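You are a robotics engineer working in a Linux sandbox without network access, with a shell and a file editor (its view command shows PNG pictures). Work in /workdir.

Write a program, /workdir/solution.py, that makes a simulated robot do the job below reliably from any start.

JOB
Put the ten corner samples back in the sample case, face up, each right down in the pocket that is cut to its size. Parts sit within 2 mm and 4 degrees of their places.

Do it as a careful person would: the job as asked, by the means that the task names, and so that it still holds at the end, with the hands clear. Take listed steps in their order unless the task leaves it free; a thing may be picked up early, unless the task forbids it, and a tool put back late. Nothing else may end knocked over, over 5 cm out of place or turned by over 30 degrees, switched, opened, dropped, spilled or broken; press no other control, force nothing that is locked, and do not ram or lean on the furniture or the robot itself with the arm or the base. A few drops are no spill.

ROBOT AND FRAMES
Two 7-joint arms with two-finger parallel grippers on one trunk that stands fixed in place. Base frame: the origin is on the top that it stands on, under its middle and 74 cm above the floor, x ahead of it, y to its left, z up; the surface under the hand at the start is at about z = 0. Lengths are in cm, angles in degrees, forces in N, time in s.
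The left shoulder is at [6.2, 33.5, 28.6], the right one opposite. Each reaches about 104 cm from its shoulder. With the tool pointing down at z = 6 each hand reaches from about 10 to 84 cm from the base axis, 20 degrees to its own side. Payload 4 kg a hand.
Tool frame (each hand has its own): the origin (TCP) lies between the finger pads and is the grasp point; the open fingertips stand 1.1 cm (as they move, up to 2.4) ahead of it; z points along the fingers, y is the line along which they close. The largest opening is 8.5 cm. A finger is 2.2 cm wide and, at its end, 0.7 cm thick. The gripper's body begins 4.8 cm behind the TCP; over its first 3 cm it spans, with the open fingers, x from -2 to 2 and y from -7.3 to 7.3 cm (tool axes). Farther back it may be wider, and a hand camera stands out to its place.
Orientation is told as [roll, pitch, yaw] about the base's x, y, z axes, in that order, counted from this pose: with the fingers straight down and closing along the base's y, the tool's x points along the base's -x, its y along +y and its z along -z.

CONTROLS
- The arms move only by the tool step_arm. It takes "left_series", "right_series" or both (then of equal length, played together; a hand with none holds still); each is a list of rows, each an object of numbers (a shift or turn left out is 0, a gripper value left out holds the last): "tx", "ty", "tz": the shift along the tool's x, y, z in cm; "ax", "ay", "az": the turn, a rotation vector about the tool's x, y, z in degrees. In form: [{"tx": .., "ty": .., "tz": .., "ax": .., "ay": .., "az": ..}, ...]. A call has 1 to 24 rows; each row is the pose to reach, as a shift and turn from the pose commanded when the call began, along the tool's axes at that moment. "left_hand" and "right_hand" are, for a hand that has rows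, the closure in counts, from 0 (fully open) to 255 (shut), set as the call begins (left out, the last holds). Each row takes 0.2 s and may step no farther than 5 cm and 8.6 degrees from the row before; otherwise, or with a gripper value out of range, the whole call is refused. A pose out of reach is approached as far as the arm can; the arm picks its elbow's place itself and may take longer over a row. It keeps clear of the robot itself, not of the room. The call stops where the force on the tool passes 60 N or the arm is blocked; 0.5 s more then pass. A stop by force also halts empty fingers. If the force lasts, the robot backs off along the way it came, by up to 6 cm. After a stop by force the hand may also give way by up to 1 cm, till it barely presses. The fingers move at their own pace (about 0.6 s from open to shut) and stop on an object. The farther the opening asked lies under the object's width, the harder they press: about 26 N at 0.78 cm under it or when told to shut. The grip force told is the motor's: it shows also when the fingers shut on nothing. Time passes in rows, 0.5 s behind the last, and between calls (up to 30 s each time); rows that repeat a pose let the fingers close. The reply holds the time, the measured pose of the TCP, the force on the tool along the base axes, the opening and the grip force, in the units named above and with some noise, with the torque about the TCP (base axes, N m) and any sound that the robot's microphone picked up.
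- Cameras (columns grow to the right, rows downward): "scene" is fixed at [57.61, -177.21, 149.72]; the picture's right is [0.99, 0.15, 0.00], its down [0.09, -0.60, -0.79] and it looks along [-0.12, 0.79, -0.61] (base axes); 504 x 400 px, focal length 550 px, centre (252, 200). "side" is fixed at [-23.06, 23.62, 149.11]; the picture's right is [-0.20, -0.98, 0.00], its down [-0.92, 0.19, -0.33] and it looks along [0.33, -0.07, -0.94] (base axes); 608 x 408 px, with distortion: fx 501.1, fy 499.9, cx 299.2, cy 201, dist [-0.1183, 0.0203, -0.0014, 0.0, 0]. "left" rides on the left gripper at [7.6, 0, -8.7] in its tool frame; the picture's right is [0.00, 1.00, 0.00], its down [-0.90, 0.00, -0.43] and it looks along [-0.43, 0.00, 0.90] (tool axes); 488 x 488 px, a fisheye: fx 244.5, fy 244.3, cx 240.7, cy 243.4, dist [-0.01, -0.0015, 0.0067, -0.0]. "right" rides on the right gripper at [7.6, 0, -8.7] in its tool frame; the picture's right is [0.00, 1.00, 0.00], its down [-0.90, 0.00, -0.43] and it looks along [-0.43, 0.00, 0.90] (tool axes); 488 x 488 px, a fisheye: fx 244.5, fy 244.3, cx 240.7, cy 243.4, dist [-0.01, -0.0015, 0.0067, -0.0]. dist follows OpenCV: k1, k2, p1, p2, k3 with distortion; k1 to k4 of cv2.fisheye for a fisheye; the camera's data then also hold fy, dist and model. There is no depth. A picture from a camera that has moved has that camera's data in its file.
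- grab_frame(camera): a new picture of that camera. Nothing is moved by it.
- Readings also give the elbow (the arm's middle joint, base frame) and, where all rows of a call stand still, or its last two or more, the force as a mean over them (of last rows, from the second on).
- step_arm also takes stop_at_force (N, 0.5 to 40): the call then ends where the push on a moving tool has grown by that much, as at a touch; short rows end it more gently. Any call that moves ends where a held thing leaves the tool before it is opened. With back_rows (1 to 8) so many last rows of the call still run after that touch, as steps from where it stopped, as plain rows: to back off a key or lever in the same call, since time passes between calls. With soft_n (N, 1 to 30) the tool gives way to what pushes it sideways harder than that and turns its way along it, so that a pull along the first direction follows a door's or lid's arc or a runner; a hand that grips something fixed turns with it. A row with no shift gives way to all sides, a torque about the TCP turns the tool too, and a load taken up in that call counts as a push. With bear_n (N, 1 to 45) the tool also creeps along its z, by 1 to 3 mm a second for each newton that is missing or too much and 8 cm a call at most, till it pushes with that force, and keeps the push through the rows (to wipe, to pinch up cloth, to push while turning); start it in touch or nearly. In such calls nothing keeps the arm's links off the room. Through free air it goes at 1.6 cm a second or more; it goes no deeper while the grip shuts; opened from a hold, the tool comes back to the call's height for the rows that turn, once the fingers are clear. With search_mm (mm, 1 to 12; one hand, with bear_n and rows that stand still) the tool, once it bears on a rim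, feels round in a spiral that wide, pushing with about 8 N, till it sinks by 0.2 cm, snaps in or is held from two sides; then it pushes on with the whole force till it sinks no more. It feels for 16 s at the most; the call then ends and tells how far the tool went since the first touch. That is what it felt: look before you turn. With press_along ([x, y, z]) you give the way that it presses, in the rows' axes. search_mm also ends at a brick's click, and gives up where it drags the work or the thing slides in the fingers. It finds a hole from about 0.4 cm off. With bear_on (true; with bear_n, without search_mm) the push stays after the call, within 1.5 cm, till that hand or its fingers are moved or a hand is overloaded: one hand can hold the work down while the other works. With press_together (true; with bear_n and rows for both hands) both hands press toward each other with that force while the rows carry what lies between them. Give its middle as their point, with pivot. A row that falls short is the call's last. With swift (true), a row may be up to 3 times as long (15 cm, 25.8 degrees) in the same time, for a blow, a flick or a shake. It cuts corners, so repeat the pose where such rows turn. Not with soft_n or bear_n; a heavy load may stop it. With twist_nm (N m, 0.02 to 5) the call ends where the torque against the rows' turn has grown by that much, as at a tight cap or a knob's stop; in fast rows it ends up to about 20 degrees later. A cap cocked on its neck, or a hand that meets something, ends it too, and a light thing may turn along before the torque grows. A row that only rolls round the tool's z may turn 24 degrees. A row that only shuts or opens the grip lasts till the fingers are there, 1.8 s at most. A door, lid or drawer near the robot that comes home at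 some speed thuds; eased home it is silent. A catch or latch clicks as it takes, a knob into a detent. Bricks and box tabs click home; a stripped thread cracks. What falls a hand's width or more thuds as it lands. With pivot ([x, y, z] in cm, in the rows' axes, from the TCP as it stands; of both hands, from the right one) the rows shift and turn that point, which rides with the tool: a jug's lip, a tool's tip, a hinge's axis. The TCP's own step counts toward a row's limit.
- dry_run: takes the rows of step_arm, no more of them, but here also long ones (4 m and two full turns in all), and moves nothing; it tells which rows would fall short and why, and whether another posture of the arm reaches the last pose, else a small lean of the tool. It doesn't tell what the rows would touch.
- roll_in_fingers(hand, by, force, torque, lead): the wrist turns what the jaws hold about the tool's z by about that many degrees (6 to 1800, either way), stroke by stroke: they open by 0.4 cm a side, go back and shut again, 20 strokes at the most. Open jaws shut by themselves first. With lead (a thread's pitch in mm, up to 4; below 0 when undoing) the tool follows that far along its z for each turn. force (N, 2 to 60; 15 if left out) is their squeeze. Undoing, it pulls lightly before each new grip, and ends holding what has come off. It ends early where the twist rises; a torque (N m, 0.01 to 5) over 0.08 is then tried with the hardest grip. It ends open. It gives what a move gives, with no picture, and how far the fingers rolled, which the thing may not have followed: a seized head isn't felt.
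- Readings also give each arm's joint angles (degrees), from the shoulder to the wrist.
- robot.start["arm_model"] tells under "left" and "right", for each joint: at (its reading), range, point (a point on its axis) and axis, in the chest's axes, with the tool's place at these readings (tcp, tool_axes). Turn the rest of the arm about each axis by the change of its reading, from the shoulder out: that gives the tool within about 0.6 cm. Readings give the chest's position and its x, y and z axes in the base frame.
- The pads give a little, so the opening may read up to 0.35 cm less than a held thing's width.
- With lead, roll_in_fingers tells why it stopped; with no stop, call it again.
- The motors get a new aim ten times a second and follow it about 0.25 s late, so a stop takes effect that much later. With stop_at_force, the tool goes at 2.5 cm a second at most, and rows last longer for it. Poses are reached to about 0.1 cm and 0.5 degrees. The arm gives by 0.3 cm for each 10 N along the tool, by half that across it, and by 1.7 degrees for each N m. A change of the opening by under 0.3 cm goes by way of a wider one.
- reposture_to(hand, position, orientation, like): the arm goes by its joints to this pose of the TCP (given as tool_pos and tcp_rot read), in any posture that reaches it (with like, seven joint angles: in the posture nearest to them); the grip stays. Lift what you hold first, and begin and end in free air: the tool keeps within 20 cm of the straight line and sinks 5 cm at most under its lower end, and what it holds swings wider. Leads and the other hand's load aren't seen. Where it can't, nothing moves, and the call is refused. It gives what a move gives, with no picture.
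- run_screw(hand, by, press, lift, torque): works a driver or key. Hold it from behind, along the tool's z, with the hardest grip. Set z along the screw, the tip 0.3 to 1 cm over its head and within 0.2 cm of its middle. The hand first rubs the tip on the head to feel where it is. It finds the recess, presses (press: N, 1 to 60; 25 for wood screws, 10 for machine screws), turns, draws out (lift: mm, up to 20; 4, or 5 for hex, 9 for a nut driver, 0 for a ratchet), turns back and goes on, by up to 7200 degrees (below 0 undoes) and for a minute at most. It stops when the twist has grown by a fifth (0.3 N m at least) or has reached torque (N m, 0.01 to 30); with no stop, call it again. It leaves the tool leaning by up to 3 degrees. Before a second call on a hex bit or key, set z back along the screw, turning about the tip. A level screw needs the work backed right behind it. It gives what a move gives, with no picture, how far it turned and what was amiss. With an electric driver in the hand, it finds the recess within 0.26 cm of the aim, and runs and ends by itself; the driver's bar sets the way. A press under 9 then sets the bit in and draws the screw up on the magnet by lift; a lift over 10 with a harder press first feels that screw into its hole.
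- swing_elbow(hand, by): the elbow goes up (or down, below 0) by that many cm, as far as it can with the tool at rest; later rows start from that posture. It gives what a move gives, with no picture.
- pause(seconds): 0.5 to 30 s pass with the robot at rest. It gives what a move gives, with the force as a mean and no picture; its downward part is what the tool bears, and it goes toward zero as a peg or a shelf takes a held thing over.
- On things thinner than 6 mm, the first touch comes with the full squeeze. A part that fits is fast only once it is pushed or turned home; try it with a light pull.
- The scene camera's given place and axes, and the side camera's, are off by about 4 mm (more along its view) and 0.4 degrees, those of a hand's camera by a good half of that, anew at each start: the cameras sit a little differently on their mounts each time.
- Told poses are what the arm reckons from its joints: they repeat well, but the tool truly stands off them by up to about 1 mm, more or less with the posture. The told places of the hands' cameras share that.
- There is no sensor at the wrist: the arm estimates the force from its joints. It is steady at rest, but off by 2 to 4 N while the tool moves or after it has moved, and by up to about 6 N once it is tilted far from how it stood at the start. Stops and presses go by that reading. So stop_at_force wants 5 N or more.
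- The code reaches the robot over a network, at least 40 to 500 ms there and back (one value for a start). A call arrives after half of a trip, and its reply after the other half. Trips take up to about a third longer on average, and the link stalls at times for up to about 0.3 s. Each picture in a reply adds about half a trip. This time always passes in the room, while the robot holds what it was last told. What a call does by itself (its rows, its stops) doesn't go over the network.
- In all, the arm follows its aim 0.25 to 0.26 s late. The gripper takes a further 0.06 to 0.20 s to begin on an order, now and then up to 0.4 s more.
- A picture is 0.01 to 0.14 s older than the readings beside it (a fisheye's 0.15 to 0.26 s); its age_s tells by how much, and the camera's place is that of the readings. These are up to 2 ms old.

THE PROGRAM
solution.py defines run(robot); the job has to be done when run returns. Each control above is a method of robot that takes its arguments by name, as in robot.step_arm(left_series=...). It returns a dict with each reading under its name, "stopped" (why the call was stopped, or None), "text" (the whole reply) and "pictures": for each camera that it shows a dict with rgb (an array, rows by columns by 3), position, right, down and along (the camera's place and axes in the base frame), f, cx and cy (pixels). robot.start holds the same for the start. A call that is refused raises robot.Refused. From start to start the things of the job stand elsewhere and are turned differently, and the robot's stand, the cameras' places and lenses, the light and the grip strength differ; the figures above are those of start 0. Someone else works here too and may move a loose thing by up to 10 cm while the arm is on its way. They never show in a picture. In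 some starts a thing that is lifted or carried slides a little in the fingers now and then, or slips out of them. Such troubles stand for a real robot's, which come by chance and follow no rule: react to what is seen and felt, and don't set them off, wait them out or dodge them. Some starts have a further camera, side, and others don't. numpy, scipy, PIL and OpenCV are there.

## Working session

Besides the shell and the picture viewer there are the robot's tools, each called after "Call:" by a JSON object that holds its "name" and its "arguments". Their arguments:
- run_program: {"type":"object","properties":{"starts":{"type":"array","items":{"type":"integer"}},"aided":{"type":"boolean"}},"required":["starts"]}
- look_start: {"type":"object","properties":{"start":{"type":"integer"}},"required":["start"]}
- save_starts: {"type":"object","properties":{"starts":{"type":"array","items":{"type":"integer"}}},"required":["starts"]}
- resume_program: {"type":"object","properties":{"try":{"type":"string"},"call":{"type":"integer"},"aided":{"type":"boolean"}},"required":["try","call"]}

Start 0 reads:
clock: 0.0
left_tool_pos: [41.88, 46.8, 33.35]
left_tcp_rot: [0.1, -0.1, 0.0]
left_wrist_force: [0.0, 0.0, 0.0]
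left_ft_torque: [0.0, 0.0, 0.0]
left_gripper_width: 8.52
left_grip_force: 0.0
left_joint angles: [27.3, 15.2, 63.4, 91.7, -13.7, 81.5, -142.7]
left_elbow: [16.7, 28.5, 69.0]
right_tool_pos: [37.6, 1.76, 33.23]
right_tcp_rot: [0.0, 0.0, 0.0]
right_wrist_force: [0.0, 0.0, 0.0]
right_ft_torque: [0.0, 0.0, 0.0]
right_gripper_width: 8.52
right_grip_force: 0.1
right_joint angles: [48.4, 21.9, 1.3, 74.4, -0.5, 83.7, 132.8]
right_elbow: [16.8, -21.62, 67.61]
chest position: [0.01, -0.0, 28.57]
chest axes: [[1.0, -0.0002, 0.0], [0.0002, 1.0, 0.0], [0.0, 0.0, 1.0]]
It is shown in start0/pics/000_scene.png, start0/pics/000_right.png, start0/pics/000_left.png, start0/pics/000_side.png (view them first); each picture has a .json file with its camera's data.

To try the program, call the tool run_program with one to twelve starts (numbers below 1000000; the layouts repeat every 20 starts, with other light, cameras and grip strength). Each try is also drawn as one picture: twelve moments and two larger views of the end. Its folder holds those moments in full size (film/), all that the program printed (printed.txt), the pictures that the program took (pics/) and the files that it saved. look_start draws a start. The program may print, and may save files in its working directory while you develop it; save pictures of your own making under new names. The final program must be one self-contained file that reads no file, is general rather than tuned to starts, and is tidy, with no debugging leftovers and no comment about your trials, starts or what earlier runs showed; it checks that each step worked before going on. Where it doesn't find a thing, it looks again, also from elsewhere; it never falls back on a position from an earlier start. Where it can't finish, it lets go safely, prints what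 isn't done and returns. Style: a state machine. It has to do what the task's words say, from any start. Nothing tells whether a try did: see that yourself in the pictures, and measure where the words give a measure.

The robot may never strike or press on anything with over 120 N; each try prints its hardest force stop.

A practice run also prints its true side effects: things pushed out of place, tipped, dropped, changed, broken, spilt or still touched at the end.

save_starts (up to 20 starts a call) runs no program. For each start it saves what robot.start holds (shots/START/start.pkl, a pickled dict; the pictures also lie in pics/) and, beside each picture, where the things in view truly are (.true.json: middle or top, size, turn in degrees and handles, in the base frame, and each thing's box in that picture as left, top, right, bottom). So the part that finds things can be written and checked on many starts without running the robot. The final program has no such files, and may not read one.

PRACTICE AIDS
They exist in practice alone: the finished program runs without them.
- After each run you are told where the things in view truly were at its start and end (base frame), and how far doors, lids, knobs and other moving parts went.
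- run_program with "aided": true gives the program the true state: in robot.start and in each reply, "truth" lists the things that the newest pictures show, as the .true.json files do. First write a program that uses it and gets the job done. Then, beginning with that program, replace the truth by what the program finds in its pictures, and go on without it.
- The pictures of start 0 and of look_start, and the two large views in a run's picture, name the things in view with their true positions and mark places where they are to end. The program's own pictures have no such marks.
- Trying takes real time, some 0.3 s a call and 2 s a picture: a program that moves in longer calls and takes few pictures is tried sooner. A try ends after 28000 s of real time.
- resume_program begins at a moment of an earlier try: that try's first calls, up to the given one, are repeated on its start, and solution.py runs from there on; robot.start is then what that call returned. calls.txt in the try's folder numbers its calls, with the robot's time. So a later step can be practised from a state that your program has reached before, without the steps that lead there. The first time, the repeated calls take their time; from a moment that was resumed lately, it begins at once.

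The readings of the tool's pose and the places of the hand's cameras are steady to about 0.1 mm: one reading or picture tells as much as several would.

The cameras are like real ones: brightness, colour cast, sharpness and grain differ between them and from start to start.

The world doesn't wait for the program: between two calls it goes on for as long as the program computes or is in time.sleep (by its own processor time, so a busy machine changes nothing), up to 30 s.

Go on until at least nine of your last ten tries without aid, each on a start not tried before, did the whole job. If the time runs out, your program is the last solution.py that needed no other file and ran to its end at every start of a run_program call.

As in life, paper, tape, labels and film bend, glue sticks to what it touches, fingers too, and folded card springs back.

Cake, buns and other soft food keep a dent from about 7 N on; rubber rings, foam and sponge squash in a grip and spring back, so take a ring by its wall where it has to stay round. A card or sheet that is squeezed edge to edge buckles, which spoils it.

```bash
cd /workdir && ls -laR . | head -50 && for f in start0/pics/*.json; do echo $f; cat $f; echo; done; nproc; python3 -c "import cv2, numpy, scipy; print(cv2.__version__, numpy.__version__, scipy.__version__)"
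```

```text
.:
total 16
drwxr-xr-x  4 agent agent 4096 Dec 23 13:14 .
drwxr-xr-x 22 root  root  4096 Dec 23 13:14 ..
drwxr-xr-x  2 agent agent 4096 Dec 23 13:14 pics
drwxr-xr-x  3 agent agent 4096 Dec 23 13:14 start0

./pics:
total 8
drwxr-xr-x 2 agent agent 4096 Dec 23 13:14 .
drwxr-xr-x 4 agent agent 4096 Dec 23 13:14 ..

./start0:
total 12
drwxr-xr-x 3 agent agent 4096 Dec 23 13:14 .
drwxr-xr-x 4 agent agent 4096 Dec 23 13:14 ..
drwxr-xr-x 2 agent agent 4096 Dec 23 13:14 pics

./start0/pics:
total 1404
drwxr-xr-x 2 agent agent   4096 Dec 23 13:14 .
drwxr-xr-x 3 agent agent   4096 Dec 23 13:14 ..
-rw-r--r-- 1 agent agent    264 Jan  1  1970 000_left.json
-rw-r--r-- 1 agent agent 308730 Jan  1  1970 000_left.png
-rw-r--r-- 1 agent agent    263 Jan  1  1970 000_right.json
-rw-r--r-- 1 agent agent 381891 Jan  1  1970 000_right.png
-rw-r--r-- 1 agent agent    192 Jan  1  1970 000_scene.json
-rw-r--r-- 1 agent agent 319971 Jan  1  1970 000_scene.png
-rw-r--r-- 1 agent agent    271 Jan  1  1970 000_side.json
-rw-r--r-- 1 agent agent 389997 Jan  1  1970 000_side.png
start0/pics/000_left.json
{"position": [34.2, 46.84, 42.07], "right": [0.0002, 1.0, 0.0021], "down": [0.9019, -0.0011, 0.4319], "along": [0.4319, 0.0019, -0.9019], "f": 244.5, "cx": 240.7, "cy": 243.4, "fy": 244.3, "dist": [-0.01, -0.0015, 0.0067, -0.0], "model": "fisheye", "age_s": 0.208}
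start0/pics/000_right.json
{"position": [29.99, 1.81, 42.0], "right": [0.0002, 1.0, 0.0008], "down": [0.9024, -0.0005, 0.4308], "along": [0.4308, 0.0006, -0.9024], "f": 244.5, "cx": 240.7, "cy": 243.4, "fy": 244.3, "dist": [-0.01, -0.0015, 0.0067, -0.0], "model": "fisheye", "age_s": 0.219}
start0/pics/000_scene.json
{"position": [57.61, -177.21, 149.72], "right": [0.9885, 0.1515, 0.0], "down": [0.092, -0.6, -0.7947], "along": [-0.1204, 0.7855, -0.607], "f": 549.5, "cx": 252.0, "cy": 200.0, "age_s": 0.116}
start0/pics/000_side.json
{"position": [-23.06, 23.62, 149.11], "right": [-0.2045, -0.9789, 0.0], "down": [-0.923, 0.1928, -0.333], "along": [0.326, -0.0681, -0.9429], "f": 501.1, "cx": 299.2, "cy": 201.0, "fy": 499.9, "dist": [-0.1183, 0.0203, -0.0014, 0.0, 0], "model": "radial", "age_s": 0.107}
2
4.12.0 2.3.5 1.16.1
```

View /workdir/start0/pics/000_scene.png

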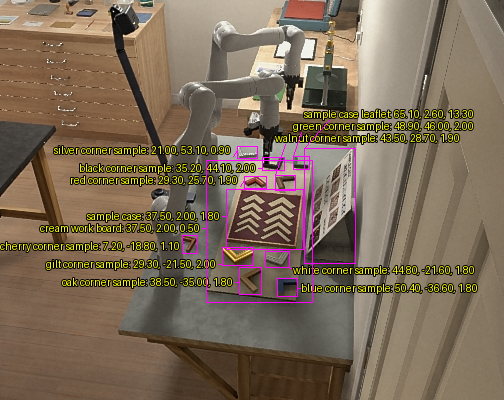

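View /workdir/start0/pics/000_right.png

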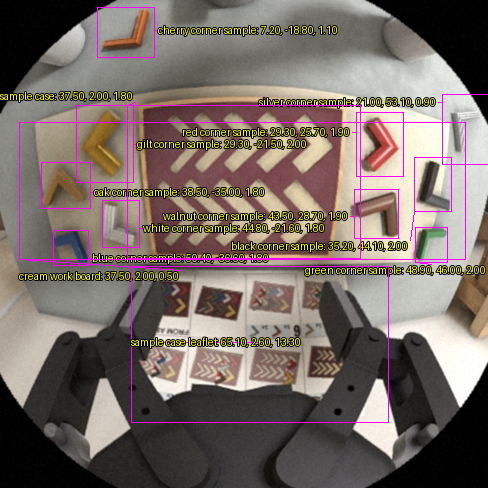

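View /workdir/start0/pics/000_left.png

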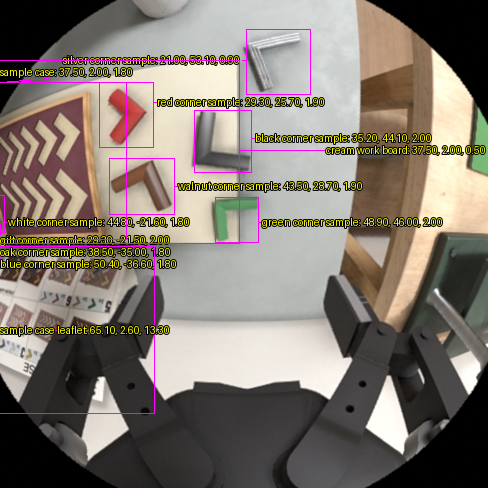

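View /workdir/start0/pics/000_side.png

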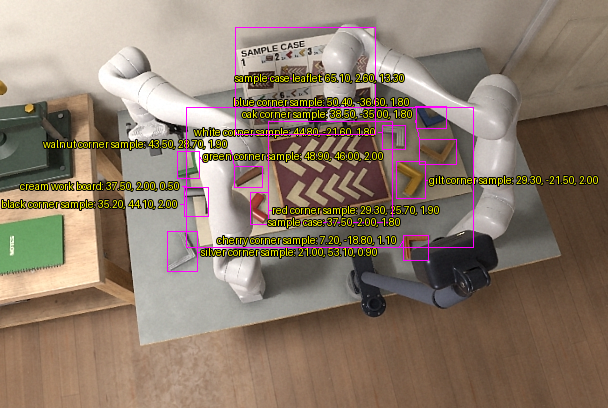

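Call:
{"name": "save_starts", "arguments": {"starts": [0,1,2,3,4,5,6,7,8,9]}}

```text
shots/0: start.pkl, pics/000_scene.true.json, pics/000_right.true.json, pics/000_left.true.json, pics/000_side.true.json
shots/1: start.pkl, pics/000_scene.true.json, pics/000_right.true.json, pics/000_left.true.json, pics/000_side.true.json
shots/2: start.pkl, pics/000_scene.true.json, pics/000_right.true.json, pics/000_left.true.json, pics/000_side.true.json
shots/3: start.pkl, pics/000_scene.true.json, pics/000_right.true.json, pics/000_left.true.json, pics/000_side.true.json
shots/4: start.pkl, pics/000_scene.true.json, pics/000_right.true.json, pics/000_left.true.json, pics/000_side.true.json
shots/5: start.pkl, pics/000_scene.true.json, pics/000_right.true.json, pics/000_left.true.json, pics/000_side.true.json
shots/6: start.pkl, pics/000_scene.true.json, pics/000_right.true.json, pics/000_left.true.json, pics/000_side.true.json
shots/7: start.pkl, pics/000_scene.true.json, pics/000_right.true.json, pics/000_left.true.json, pics/000_side.true.json
shots/8: start.pkl, pics/000_scene.true.json, pics/000_right.true.json, pics/000_left.true.json, pics/000_side.true.json
shots/9: start.pkl, pics/000_scene.true.json, pics/000_right.true.json, pics/000_left.true.json, pics/000_side.true.json
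```

```bash
cd /workdir && ls shots/0 shots/0/pics && cat shots/0/pics/000_scene.true.json && python3 -c "
import pickle
d=pickle.load(open('shots/0/start.pkl','rb'))
for k,v in d.items():
    if k=='pictures':
        for c,p in v.items(): print(c,{a:(b if a!='rgb' else b.shape) for a,b in p.items()})
    else: print(k,repr(v))
"
```

```text
shots/0:
pics
start.pkl

shots/0/pics:
000_left.json
000_left.png
000_left.true.json
000_right.json
000_right.png
000_right.true.json
000_scene.json
000_scene.png
000_scene.true.json
000_side.json
000_side.png
000_side.true.json
{"time_s": 0.0, "things": [{"name": "gilt corner sample", "centre": [29.3, -21.5, 2.0], "size": [8.8, 8.8, 2.1], "yaw": 45.0, "tilt": 0, "foot_top_z": [0.9, 3.0], "box": [222, 247, 253, 265]}, {"name": "walnut corner sample", "centre": [43.5, 28.7, 1.9], "size": [8.8, 8.8, 2.0], "yaw": -71.0, "tilt": 0, "foot_top_z": [0.9, 2.9], "box": [275, 175, 295, 190]}, {"name": "black corner sample", "centre": [35.2, 44.1, 2.0], "size": [8.8, 8.8, 2.1], "yaw": 82.0, "tilt": 0, "foot_top_z": [0.9, 3.0], "box": [262, 157, 284, 170]}, {"name": "oak corner sample", "centre": [38.5, -35.0, 1.8], "size": [8.8, 8.8, 1.7], "yaw": -45.0, "tilt": 0, "foot_top_z": [0.9, 2.6], "box": [239, 267, 261, 294]}, {"name": "silver corner sample", "centre": [21.0, 53.1, 0.9], "size": [8.8, 8.8, 1.8], "yaw": 19.0, "tilt": 0, "foot_top_z": [0.0, 1.8], "box": [237, 146, 257, 158]}, {"name": "red corner sample", "centre": [29.3, 25.7, 1.9], "size": [7.2, 7.2, 2.0], "yaw": -135.0, "tilt": 0, "foot_top_z": [0.9, 2.9], "box": [244, 176, 266, 188]}, {"name": "white corner sample", "centre": [44.8, -21.6, 1.8], "size": [7.2, 7.2, 1.8], "yaw": 73.0, "tilt": 0, "foot_top_z": [0.9, 2.7], "box": [265, 251, 289, 267]}, {"name": "blue corner sample", "centre":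 [50.4, -36.6, 1.8], "size": [7.2, 7.2, 1.7], "yaw": -79.0, "tilt": 0, "foot_top_z": [0.9, 2.6], "box": [277, 278, 297, 296]}, {"name": "green corner sample", "centre": [48.9, 46.0, 2.0], "size": [7.2, 7.2, 2.1], "yaw": 3.0, "tilt": 0, "foot_top_z": [0.9, 3.0], "box": [293, 156, 309, 169]}, {"name": "cherry corner sample", "centre": [7.2, -18.8, 1.1], "size": [7.2, 7.2, 2.1], "yaw": 170.0, "tilt": 0, "foot_top_z": [0.0, 2.1], "box": [182, 235, 197, 253]}, {"name": "sample case", "centre": [37.5, 2.0, 1.8], "size": [34.4, 28.4, 1.7], "yaw": -90.0, "tilt": 0, "foot_top_z": [0.9, 2.6], "box": [226, 189, 303, 249]}, {"name": "cream work board", "centre": [37.5, 2.0, 0.5], "size": [88.0, 33.0, 0.9], "yaw": -90.0, "tilt": 0, "foot_top_z": [0.0, 0.9], "box": [206, 160, 312, 302]}, {"name": "sample case leaflet", "centre": [65.1, 2.6, 13.3], "size": [42.0, 19.3, 26.5], "yaw": -91.0, "tilt": 0, "foot_top_z": [0.0, 26.5], "box": [304, 148, 355, 263]}]}stopped None
text 'clock: 0.0\nleft_tool_pos: [41.88, 46.8, 33.35]\nleft_tcp_rot: [0.1, -0.1, 0.0]\nleft_wrist_force: [0.0, 0.0, 0.0]\nleft_ft_torque: [0.0, 0.0, 0.0]\nleft_gripper_width: 8.52\nleft_grip_force: 0.0\nleft_joint angles: [27.3, 15.2, 63.4, 91.7, -13.7, 81.5, -142.7]\nleft_elbow: [16.7, 28.5, 69.0]\nright_tool_pos: [37.6, 1.76, 33.23]\nright_tcp_rot: [0.0, 0.0, 0.0]\nright_wrist_force: [0.0, 0.0, 0.0]\nright_ft_torque: [0.0, 0.0, 0.0]\nright_gripper_width: 8.52\nright_grip_force: 0.1\nright_joint angles: [48.4, 21.9, 1.3, 74.4, -0.5, 83.7, 132.8]\nright_elbow: [16.8, -21.62, 67.61]\nchest position: [0.01, -0.0, 28.57]\nchest axes: [[1.0, -0.0002, 0.0], [0.0002, 1.0, 0.0], [0.0, 0.0, 1.0]]'
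clock 0.0
left_tool_pos [41.88, 46.8, 33.35]
left_tcp_rot [0.1, -0.1, 0.0]
left_wrist_force [0.0, 0.0, 0.0]
left_ft_torque [0.0, 0.0, 0.0]
left_gripper_width 8.52
left_grip_force 0.0
left_joint angles [27.3, 15.2, 63.4, 91.7, -13.7, 81.5, -142.7]
left_elbow [16.7, 28.5, 69.0]
right_tool_pos [37.6, 1.76, 33.23]
right_tcp_rot [0.0, 0.0, 0.0]
right_wrist_force [0.0, 0.0, 0.0]
right_ft_torque [0.0, 0.0, 0.0]
right_gripper_width 8.52
right_grip_force 0.1
right_joint angles [48.4, 21.9, 1.3, 74.4, -0.5, 83.7, 132.8]
right_elbow [16.8, -21.62, 67.61]
chest position [0.01, -0.0, 28.57]
chest axes [[1.0, -0.0002, 0.0], [0.0002, 1.0, 0.0], [0.0, 0.0, 1.0]]
scene {'position': array([  57.61, -177.21,  149.72]), 'right': array([0.9885, 0.1515, 0.    ]), 'down': array([ 0.092 , -0.6   , -0.7947]), 'along': array([-0.1204,  0.7855, -0.607 ]), 'f': 549.5, 'cx': 252.0, 'cy': 200.0, 'age_s': 0.116, 'rgb': (400, 504, 3)}
right {'position': array([29.99,  1.81, 42.  ]), 'right': array([2.e-04, 1.e+00, 8.e-04]), 'down': array([ 9.024e-01, -5.000e-04,  4.308e-01]), 'along': array([ 4.308e-01,  6.000e-04, -9.024e-01]), 'f': 244.5, 'cx': 240.7, 'cy': 243.4, 'fy': 244.3, 'dist': array([-0.01  , -0.0015,  0.0067, -0.    ]), 'model': 'fisheye', 'age_s': 0.219, 'rgb': (488, 488, 3)}
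left {'position': array([34.2 , 46.84, 42.07]), 'right': array([2.0e-04, 1.0e+00, 2.1e-03]), 'down': array([ 0.9019, -0.0011,  0.4319]), 'along': array([ 0.4319,  0.0019, -0.9019]), 'f': 244.5, 'cx': 240.7, 'cy': 243.4, 'fy': 244.3, 'dist': array([-0.01  , -0.0015,  0.0067, -0.    ]), 'model': 'fisheye', 'age_s': 0.208, 'rgb': (488, 488, 3)}
side {'position': array([-23.06,  23.62, 149.11]), 'right': array([-0.2045, -0.9789,  0.    ]), 'down': array([-0.923 ,  0.1928, -0.333 ]), 'along': array([ 0.326 , -0.0681, -0.9429]), 'f': 501.1, 'cx': 299.2, 'cy': 201.0, 'fy': 499.9, 'dist': array([-0.1183,  0.0203, -0.0014,  0.    ,  0.    ]), 'model': 'radial', 'age_s': 0.107, 'rgb': (408, 608, 3)}
arm_model {'left': {'at': [27.33, 15.2, 63.42, 91.67, -13.7, 81.53, -142.71], 'range': [[-175.0, 175.0], [-126.0, 126.0], [-175.0, 175.0], [2.0, 145.0], [-175.0, 175.0], [-117.0, 117.0], [-175.0, 175.0]], 'point': [[6.0, 33.0, -12.83], [6.25, 33.48, 0.0], [11.44, 31.51, 20.31], [16.7, 28.47, 40.46], [33.46, 40.46, 37.28], [41.81, 46.8, 35.74], [41.84, 46.8, 18.99]], 'axis': [[0.0, 0.0, -1.0], [0.4592, 0.8884, 0.0], [0.2329, -0.1204, 0.965], [-0.5612, 0.7938, 0.2345], [0.7871, 0.5994, -0.1455], [-0.6059, 0.7956, 0.0002], [0.0014, 0.0013, -1.0]], 'slides': [False, False, False, False, False, False, False], 'tcp': [41.86, 46.82, 4.79], 'tool_axes': [[-1.0, 0.0001, -0.0014], [0.0001, 1.0, 0.0013], [0.0014, 0.0013, -1.0]]}, 'right': {'at': [48.41, 21.91, 1.26, 74.36, -0.47, 83.73, 132.81], 'range': [[-175.0, 175.0], [-126.0, 126.0], [-175.0, 175.0], [2.0, 145.0], [-175.0, 175.0], [-117.0, 117.0], [-175.0, 175.0]], 'point': [[6.0, -33.0, -12.83], [6.4, -33.36, 0.0], [12.09, -27.91, 19.52], [16.83, -21.61, 39.04], [30.45, -5.97, 36.76], [37.59, 1.76, 35.6], [37.58, 1.77, 18.86]], 'axis': [[0.0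, 0.0, 1.0], [-0.7479, 0.6638, 0.0], [-0.2477, -0.2791, -0.9278], [-0.7341, 0.679, -0.0082], [-0.6756, -0.7292, 0.1091], [-0.7336, 0.6796, -0.0001], [-0.0002, 0.0, 1.0]], 'slides': [False, False, False, False, False, False, False], 'tcp': [37.58, 1.77, 4.65], 'tool_axes': [[-1.0, 0.0001, -0.0002], [0.0001, 1.0, 0.0], [0.0002, 0.0, -1.0]]}}
```

Call:
{"name": "save_starts", "arguments": {"starts": [10,11,12,13,14,15,16,17,18,19]}}

```text
shots/10: start.pkl, pics/000_scene.true.json, pics/000_right.true.json, pics/000_left.true.json, pics/000_side.true.json
shots/11: start.pkl, pics/000_scene.true.json, pics/000_right.true.json, pics/000_left.true.json, pics/000_side.true.json
shots/12: start.pkl, pics/000_scene.true.json, pics/000_right.true.json, pics/000_left.true.json, pics/000_side.true.json
shots/13: start.pkl, pics/000_scene.true.json, pics/000_right.true.json, pics/000_left.true.json, pics/000_side.true.json
shots/14: start.pkl, pics/000_scene.true.json, pics/000_right.true.json, pics/000_left.true.json, pics/000_side.true.json
shots/15: start.pkl, pics/000_scene.true.json, pics/000_right.true.json, pics/000_left.true.json, pics/000_side.true.json
shots/16: start.pkl, pics/000_scene.true.json, pics/000_right.true.json, pics/000_left.true.json, pics/000_side.true.json
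shots/17: start.pkl, pics/000_scene.true.json, pics/000_right.true.json, pics/000_left.true.json, pics/000_side.true.json
shots/18: start.pkl, pics/000_scene.true.json, pics/000_right.true.json, pics/000_left.true.json, pics/000_side.true.json
shots/19: start.pkl, pics/000_scene.true.json, pics/000_right.true.json, pics/000_left.true.json, pics/000_side.true.json
```

```bash
cd /workdir && mkdir -p v && python3 -c "
import cv2,numpy as np
im=cv2.imread('shots/0/pics/000_right.png')
cv2.imwrite('v/a.png',cv2.resize(im,None,fx=2.5,fy=2.5,interpolation=cv2.INTER_CUBIC))
ims=[cv2.imread(f'shots/{i}/pics/000_right.png') for i in range(1,10)]
cv2.imwrite('v/b.png',np.vstack([np.hstack(ims[i*3:i*3+3]) for i in range(3)]))
import json,pickle
for i in range(10):
    d=pickle.load(open(f'shots/{i}/start.pkl','rb'))
    print(i,d['left_tool_pos'],d['right_tool_pos'],d['left_tcp_rot'],d['right_tcp_rot'],d['chest position'],list(d['pictures']))
    for t in json.load(open(f'shots/{i}/pics/000_scene.true.json'))['things']:
        print('   ',t['name'],t['centre'],t['size'],t['yaw'],t['tilt'],t['foot_top_z'],[k for k in t if k not in ('name','centre','size','yaw','tilt','foot_top_z','box')])
"
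```

```text
0 [41.88, 46.8, 33.35] [37.6, 1.76, 33.23] [0.1, -0.1, 0.0] [0.0, 0.0, 0.0] [0.01, -0.0, 28.57] ['scene', 'right', 'left', 'side']
    gilt corner sample [29.3, -21.5, 2.0] [8.8, 8.8, 2.1] 45.0 0 [0.9, 3.0] []
    walnut corner sample [43.5, 28.7, 1.9] [8.8, 8.8, 2.0] -71.0 0 [0.9, 2.9] []
    black corner sample [35.2, 44.1, 2.0] [8.8, 8.8, 2.1] 82.0 0 [0.9, 3.0] []
    oak corner sample [38.5, -35.0, 1.8] [8.8, 8.8, 1.7] -45.0 0 [0.9, 2.6] []
    silver corner sample [21.0, 53.1, 0.9] [8.8, 8.8, 1.8] 19.0 0 [0.0, 1.8] []
    red corner sample [29.3, 25.7, 1.9] [7.2, 7.2, 2.0] -135.0 0 [0.9, 2.9] []
    white corner sample [44.8, -21.6, 1.8] [7.2, 7.2, 1.8] 73.0 0 [0.9, 2.7] []
    blue corner sample [50.4, -36.6, 1.8] [7.2, 7.2, 1.7] -79.0 0 [0.9, 2.6] []
    green corner sample [48.9, 46.0, 2.0] [7.2, 7.2, 2.1] 3.0 0 [0.9, 3.0] []
    cherry corner sample [7.2, -18.8, 1.1] [7.2, 7.2, 2.1] 170.0 0 [0.0, 2.1] []
    sample case [37.5, 2.0, 1.8] [34.4, 28.4, 1.7] -90.0 0 [0.9, 2.6] []
    cream work board [37.5, 2.0, 0.5] [88.0, 33.0, 0.9] -90.0 0 [0.0, 0.9] []
    sample case leaflet [65.1, 2.6, 13.3] [42.0, 19.3, 26.5] -91.0 0 [0.0, 26.5] []
1 [48.29, 24.8, 31.07] [44.31, -12.26, 24.96] [0.0, 0.0, -0.1] [0.0, 0.0, 0.0] [-0.0, 0.0, 28.57] ['scene', 'right', 'left', 'side']
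    gilt corner sample [30.0, -31.4, 2.0] [8.8, 8.8, 2.1] 178.0 0 [0.9, 3.0] []
    walnut corner sample [42.5, 15.5, 1.9] [8.8, 8.8, 2.0] -135.0 0 [0.9, 2.9] []
    black corner sample [42.3, 28.6, 2.0] [8.8, 8.8, 2.1] -77.0 0 [0.9, 3.0] []
    oak corner sample [38.5, -45.0, 1.8] [8.8, 8.8, 1.7] -45.0 0 [0.9, 2.6] []
    silver corner sample [25.3, 32.6, 1.8] [8.8, 8.8, 1.8] -65.0 0 [0.9, 2.7] []
    red corner sample [29.3, 15.7, 1.9] [7.2, 7.2, 2.0] -135.0 0 [0.9, 2.9] []
    white corner sample [49.6, -32.9, 1.8] [7.2, 7.2, 1.8] -98.0 0 [0.9, 2.7] []
    blue corner sample [53.1, -43.4, 1.8] [7.2, 7.2, 1.7] 30.0 0 [0.9, 2.6] []
    green corner sample [60.3, 21.8, 1.1] [7.2, 7.2, 2.1] 165.0 0 [0.0, 2.1] []
    cherry corner sample [20.9, -45.0, 2.0] [7.2, 7.2, 2.1] 2.0 17 [0.0, 4.1] []
    sample case [37.5, -8.0, 1.8] [34.4, 28.4, 1.7] -90.0 0 [0.9, 2.6] []
    cream work board [37.5, -8.0, 0.5] [88.0, 33.0, 0.9] -90.0 0 [0.0, 0.9] []
    sample case leaflet [64.5, -8.0, 13.3] [42.0, 19.3, 26.5] -90.0 0 [0.0, 26.5] []
2 [51.73, 29.78, 28.63] [52.16, -25.12, 28.44] [0.0, 0.0, 0.0] [0.0, 0.1, 0.0] [-0.01, -0.01, 28.58] ['scene', 'right', 'left', 'side']
    gilt corner sample [29.3, -31.5, 2.0] [8.8, 8.8, 2.1] 45.0 0 [0.9, 3.0] []
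    walnut corner sample [42.5, 15.5, 1.9] [8.8, 8.8, 2.0] -135.0 0 [0.9, 2.9] []
    black corner sample [38.5, 29.0, 2.0] [8.8, 8.8, 2.1] -45.0 0 [0.9, 3.0] []
    oak corner sample [38.5, -45.0, 1.8] [8.8, 8.8, 1.7] -45.0 0 [0.9, 2.6] []
    silver corner sample [24.2, 38.1, 1.8] [8.8, 8.8, 1.8] 49.0 0 [0.9, 2.7] []
    red corner sample [29.3, 15.7, 1.9] [7.2, 7.2, 2.0] -135.0 0 [0.9, 2.9] []
    white corner sample [42.5, -31.7, 1.8] [7.2, 7.2, 1.8] 45.0 0 [0.9, 2.7] []
    blue corner sample [53.8, -44.8, 1.8] [7.2, 7.2, 1.7] -44.0 0 [0.9, 2.6] []
    green corner sample [58.4, 18.6, 1.6] [7.2, 7.2, 2.1] -133.0 8 [0.0, 3.1] []
    cherry corner sample [26.0, -54.7, 1.5] [7.2, 7.2, 2.1] -168.0 9 [-0.2, 3.3] []
    sample case leaflet [65.2, -12.9, 13.3] [42.0, 19.3, 26.5] -90.0 0 [0.0, 26.5] []
    sample case [37.5, -8.0, 1.8] [34.4, 28.4, 1.7] -90.0 0 [0.9, 2.6] []
    cream work board [37.5, -8.0, 0.5] [88.0, 33.0, 0.9] -90.0 0 [0.0, 0.9] []
3 [45.34, 29.99, 31.91] [37.44, -3.51, 28.12] [0.2, -0.1, 0.1] [0.0, 0.0, 0.0] [-0.0, -0.01, 28.6] ['scene', 'right', 'left', 'side']
    gilt corner sample [29.3, -26.5, 2.0] [8.8, 8.8, 2.1] 45.0 0 [0.9, 3.0] []
    walnut corner sample [42.5, 20.5, 1.9] [8.8, 8.8, 2.0] -135.0 0 [0.9, 2.9] []
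    black corner sample [38.5, 34.0, 2.0] [8.8, 8.8, 2.1] -45.0 0 [0.9, 3.0] []
    oak corner sample [38.5, -40.0, 1.8] [8.8, 8.8, 1.7] -45.0 0 [0.9, 2.6] []
    silver corner sample [25.0, 36.3, 1.8] [8.8, 8.8, 1.8] -73.0 0 [0.9, 2.7] []
    red corner sample [29.3, 20.7, 1.9] [7.2, 7.2, 2.0] -135.0 0 [0.9, 2.9] []
    white corner sample [42.5, -26.7, 1.8] [7.2, 7.2, 1.8] 45.0 0 [0.9, 2.7] []
    blue corner sample [53.6, -39.9, 1.8] [7.2, 7.2, 1.7] -68.0 0 [0.9, 2.6] []
    green corner sample [56.5, 34.9, 1.6] [7.2, 7.2, 2.1] -176.0 9 [0.0, 3.2] []
    cherry corner sample [19.9, -39.3, 1.6] [7.2, 7.2, 2.1] 74.0 10 [-0.1, 3.3] []
    sample case [37.5, -3.0, 1.8] [34.4, 28.4, 1.7] -90.0 0 [0.9, 2.6] []
    cream work board [37.5, -3.0, 0.5] [88.0, 33.0, 0.9] -90.0 0 [0.0, 0.9] []
    sample case leaflet [65.0, 0.1, 13.3] [42.0, 19.3, 26.5] -90.0 0 [0.0, 26.5] []
4 [48.81, 23.88, 27.79] [43.79, -14.06, 28.53] [0.0, 0.0, 0.0] [0.1, 0.0, 0.0] [0.01, 0.01, 28.57] ['scene', 'right', 'left', 'side']
    gilt corner sample [29.3, -31.5, 2.0] [8.8, 8.8, 2.1] 45.0 0 [0.9, 3.0] []
    walnut corner sample [42.5, 15.5, 1.9] [8.8, 8.8, 2.0] -135.0 0 [0.9, 2.9] []
    black corner sample [41.5, 29.7, 2.0] [8.8, 8.8, 2.1] -101.0 0 [0.9, 3.0] []
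    oak corner sample [38.5, -45.0, 1.8] [8.8, 8.8, 1.7] -45.0 0 [0.9, 2.6] []
    silver corner sample [23.9, 38.7, 1.3] [8.8, 8.8, 1.8] 32.0 11 [-0.7, 3.3] []
    red corner sample [29.3, 15.7, 1.9] [7.2, 7.2, 2.0] -135.0 0 [0.9, 2.9] []
    white corner sample [42.6, -33.0, 1.8] [7.2, 7.2, 1.8] 3.0 0 [0.9, 2.7] []
    blue corner sample [51.5, -50.6, 1.8] [7.2, 7.2, 1.7] -63.0 0 [0.9, 2.6] []
    green corner sample [53.8, 28.2, 2.0] [7.2, 7.2, 2.1] -72.0 0 [0.9, 3.0] []
    cherry corner sample [19.7, -51.7, 1.8] [7.2, 7.2, 2.1] -96.0 12 [0.0, 3.6] []
    sample case [37.5, -8.0, 1.8] [34.4, 28.4, 1.7] -90.0 0 [0.9, 2.6] []
    sample case leaflet [64.5, -8.0, 13.3] [42.0, 19.3, 26.5] -90.0 0 [0.0, 26.5] []
    cream work board [37.5, -8.0, 0.5] [88.0, 33.0, 0.9] -90.0 0 [0.0, 0.9] []
5 [38.63, 25.08, 32.38] [44.6, -11.21, 30.56] [0.2, -0.1, 0.0] [0.0, 0.0, 0.0] [0.0, -0.01, 28.57] ['scene', 'right', 'left', 'side']
    gilt corner sample [29.3, -31.5, 2.0] [8.8, 8.8, 2.1] 45.0 0 [0.9, 3.0] []
    walnut corner sample [52.5, 20.8, 1.6] [8.8, 8.8, 2.0] 179.0 8 [0.0, 3.2] []
    black corner sample [38.5, 29.0, 2.0] [8.8, 8.8, 2.1] -45.0 0 [0.9, 3.0] []
    oak corner sample [38.5, -45.0, 1.8] [8.8, 8.8, 1.7] -45.0 0 [0.9, 2.6] []
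    silver corner sample [22.4, 28.9, 1.8] [8.8, 8.8, 1.8] 165.0 0 [0.9, 2.7] []
    red corner sample [32.2, 16.4, 1.9] [7.2, 7.2, 2.0] -81.0 0 [0.9, 2.9] []
    white corner sample [42.5, -31.7, 1.8] [7.2, 7.2, 1.8] 45.0 0 [0.9, 2.7] []
    blue corner sample [53.8, -37.5, 1.8] [7.2, 7.2, 1.7] -7.0 0 [0.9, 2.6] []
    green corner sample [55.1, 36.8, 2.0] [7.2, 7.2, 2.1] 73.0 16 [0.0, 4.0] []
    cherry corner sample [25.9, -53.1, 1.6] [7.2, 7.2, 2.1] 18.0 10 [0.0, 3.3] []
    sample case leaflet [64.5, -8.0, 13.3] [42.0, 19.3, 26.5] -90.0 0 [0.0, 26.5] []
    sample case [37.5, -8.0, 1.8] [34.4, 28.4, 1.7] -90.0 0 [0.9, 2.6] []
    cream work board [37.5, -8.0, 0.5] [88.0, 33.0, 0.9] -90.0 0 [0.0, 0.9] []
6 [39.27, 23.89, 35.25] [45.65, -5.77, 25.02] [0.0, 0.0, 0.0] [0.1, 0.0, -0.1] [-0.01, -0.0, 28.59] ['scene', 'right', 'left', 'side']
    gilt corner sample [29.3, -26.5, 2.0] [8.8, 8.8, 2.1] 45.0 0 [0.9, 3.0] []
    walnut corner sample [42.5, 20.5, 1.9] [8.8, 8.8, 2.0] -135.0 0 [0.9, 2.9] []
    black corner sample [38.5, 34.0, 2.0] [8.8, 8.8, 2.1] -45.0 0 [0.9, 3.0] []
    oak corner sample [38.5, -40.0, 1.8] [8.8, 8.8, 1.7] -45.0 0 [0.9, 2.6] []
    silver corner sample [24.9, 38.6, 1.4] [8.8, 8.8, 1.8] -81.0 7 [0.0, 2.8] []
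    red corner sample [29.3, 20.7, 1.9] [7.2, 7.2, 2.0] -135.0 0 [0.9, 2.9] []
    white corner sample [43.6, -26.0, 1.8] [7.2, 7.2, 1.8] 78.0 0 [0.9, 2.7] []
    blue corner sample [53.7, -46.6, 1.8] [7.2, 7.2, 1.7] 14.0 16 [0.0, 3.6] []
    green corner sample [50.9, 33.8, 2.0] [7.2, 7.2, 2.1] -148.0 0 [0.9, 3.0] []
    cherry corner sample [22.8, -42.2, 2.0] [7.2, 7.2, 2.1] -70.0 0 [0.9, 3.0] []
    sample case leaflet [64.5, -3.0, 13.3] [42.0, 19.3, 26.5] -90.0 0 [0.0, 26.5] []
    sample case [37.5, -3.0, 1.8] [34.4, 28.4, 1.7] -90.0 0 [0.9, 2.6] []
    cream work board [37.5, -3.0, 0.5] [88.0, 33.0, 0.9] -90.0 0 [0.0, 0.9] []
7 [40.16, 22.27, 31.98] [49.89, -21.73, 27.75] [0.0, 0.0, -0.1] [0.0, -0.2, -0.1] [-0.02, -0.03, 28.57] ['scene', 'right', 'left', 'side']
    gilt corner sample [29.3, -31.5, 2.0] [8.8, 8.8, 2.1] 45.0 0 [0.9, 3.0] []
    walnut corner sample [46.6, 16.1, 1.9] [8.8, 8.8, 2.0] -12.0 0 [0.9, 2.9] []
    black corner sample [38.5, 29.0, 2.0] [8.8, 8.8, 2.1] -45.0 0 [0.9, 3.0] []
    oak corner sample [38.5, -45.0, 1.8] [8.8, 8.8, 1.7] -45.0 0 [0.9, 2.6] []
    silver corner sample [18.1, 28.3, 1.6] [8.8, 8.8, 1.8] -114.0 10 [0.0, 3.2] []
    red corner sample [29.3, 15.7, 1.9] [7.2, 7.2, 2.0] -135.0 0 [0.9, 2.9] []
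    white corner sample [43.2, -32.3, 1.8] [7.2, 7.2, 1.8] 180.0 0 [0.9, 2.7] []
    blue corner sample [51.0, -42.6, 1.8] [7.2, 7.2, 1.7] -139.0 0 [0.9, 2.6] []
    green corner sample [49.5, 29.0, 2.0] [7.2, 7.2, 2.1] -45.0 0 [0.9, 3.0] []
    cherry corner sample [23.0, -55.3, 1.5] [7.2, 7.2, 2.1] -168.0 8 [-0.2, 3.1] []
    sample case leaflet [64.5, -8.0, 13.3] [42.0, 19.3, 26.5] -90.0 0 [0.0, 26.5] []
    sample case [37.5, -8.0, 1.8] [34.4, 28.4, 1.7] -90.0 0 [0.9, 2.6] []
    cream work board [37.5, -8.0, 0.5] [88.0, 33.0, 0.9] -90.0 0 [0.0, 0.9] []
8 [49.87, 37.06, 32.36] [44.85, -10.18, 28.5] [0.0, 0.0, 0.1] [-0.1, -0.1, -0.1] [0.01, -0.0, 28.58] ['scene', 'right', 'left', 'side']
    gilt corner sample [29.3, -26.5, 2.0] [8.8, 8.8, 2.1] 45.0 0 [0.9, 3.0] []
    walnut corner sample [42.5, 20.5, 1.9] [8.8, 8.8, 2.0] -135.0 0 [0.9, 2.9] []
    black corner sample [38.5, 34.0, 2.0] [8.8, 8.8, 2.1] -45.0 0 [0.9, 3.0] []
    oak corner sample [38.5, -40.0, 1.8] [8.8, 8.8, 1.7] -45.0 0 [0.9, 2.6] []
    silver corner sample [23.3, 39.8, 1.9] [8.8, 8.8, 1.8] -48.0 14 [0.0, 3.7] []
    red corner sample [23.4, 25.8, 1.9] [7.2, 7.2, 2.0] -116.0 0 [0.9, 2.9] []
    white corner sample [42.5, -26.7, 1.8] [7.2, 7.2, 1.8] 45.0 0 [0.9, 2.7] []
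    blue corner sample [49.5, -40.0, 1.8] [7.2, 7.2, 1.7] -45.0 0 [0.9, 2.6] []
    green corner sample [54.0, 37.7, 2.0] [7.2, 7.2, 2.1] -81.0 0 [0.9, 3.0] []
    cherry corner sample [23.4, -42.9, 2.0] [7.2, 7.2, 2.1] 65.0 0 [0.9, 3.0] []
    sample case leaflet [64.5, -3.0, 13.3] [42.0, 19.3, 26.5] -90.0 0 [0.0, 26.5] []
    sample case [37.5, -3.0, 1.8] [34.4, 28.4, 1.7] -90.0 0 [0.9, 2.6] []
    cream work board [37.5, -3.0, 0.5] [88.0, 33.0, 0.9] -90.0 0 [0.0, 0.9] []
9 [42.92, 16.47, 30.41] [41.79, -19.22, 35.08] [0.0, 0.0, 0.0] [0.1, 0.0, -0.1] [-0.0, -0.0, 28.57] ['scene', 'right', 'left', 'side']
    gilt corner sample [29.3, -36.5, 2.0] [8.8, 8.8, 2.1] 45.0 0 [0.9, 3.0] []
    walnut corner sample [44.0, 14.8, 1.9] [8.8, 8.8, 2.0] 95.0 0 [0.9, 2.9] []
    black corner sample [40.9, 29.1, 2.0] [8.8, 8.8, 2.1] -66.0 0 [0.9, 3.0] []
    oak corner sample [38.3, -57.0, 1.8] [8.8, 8.8, 1.7] 43.0 9 [0.0, 3.6] []
    silver corner sample [25.1, 34.5, 1.4] [8.8, 8.8, 1.8] 86.0 7 [-0.1, 2.8] []
    red corner sample [29.3, 10.7, 1.9] [7.2, 7.2, 2.0] -135.0 0 [0.9, 2.9] []
    white corner sample [45.1, -39.4, 1.8] [7.2, 7.2, 1.8] -175.0 0 [0.9, 2.7] []
    blue corner sample [54.2, -45.6, 1.8] [7.2, 7.2, 1.7] -1.0 0 [0.9, 2.6] []
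    green corner sample [57.1, 17.0, 1.6] [7.2, 7.2, 2.1] 18.0 7 [0.0, 3.2] []
    cherry corner sample [20.5, -52.1, 1.6] [7.2, 7.2, 2.1] 73.0 11 [-0.2, 3.5] []
    sample case [37.5, -13.0, 1.8] [34.4, 28.4, 1.7] -90.0 0 [0.9, 2.6] []
    sample case leaflet [64.9, -14.0, 13.3] [42.0, 19.3, 26.5] -90.0 0 [0.0, 26.5] []
    cream work board [37.5, -13.0, 0.5] [88.0, 33.0, 0.9] -90.0 0 [0.0, 0.9] []
```

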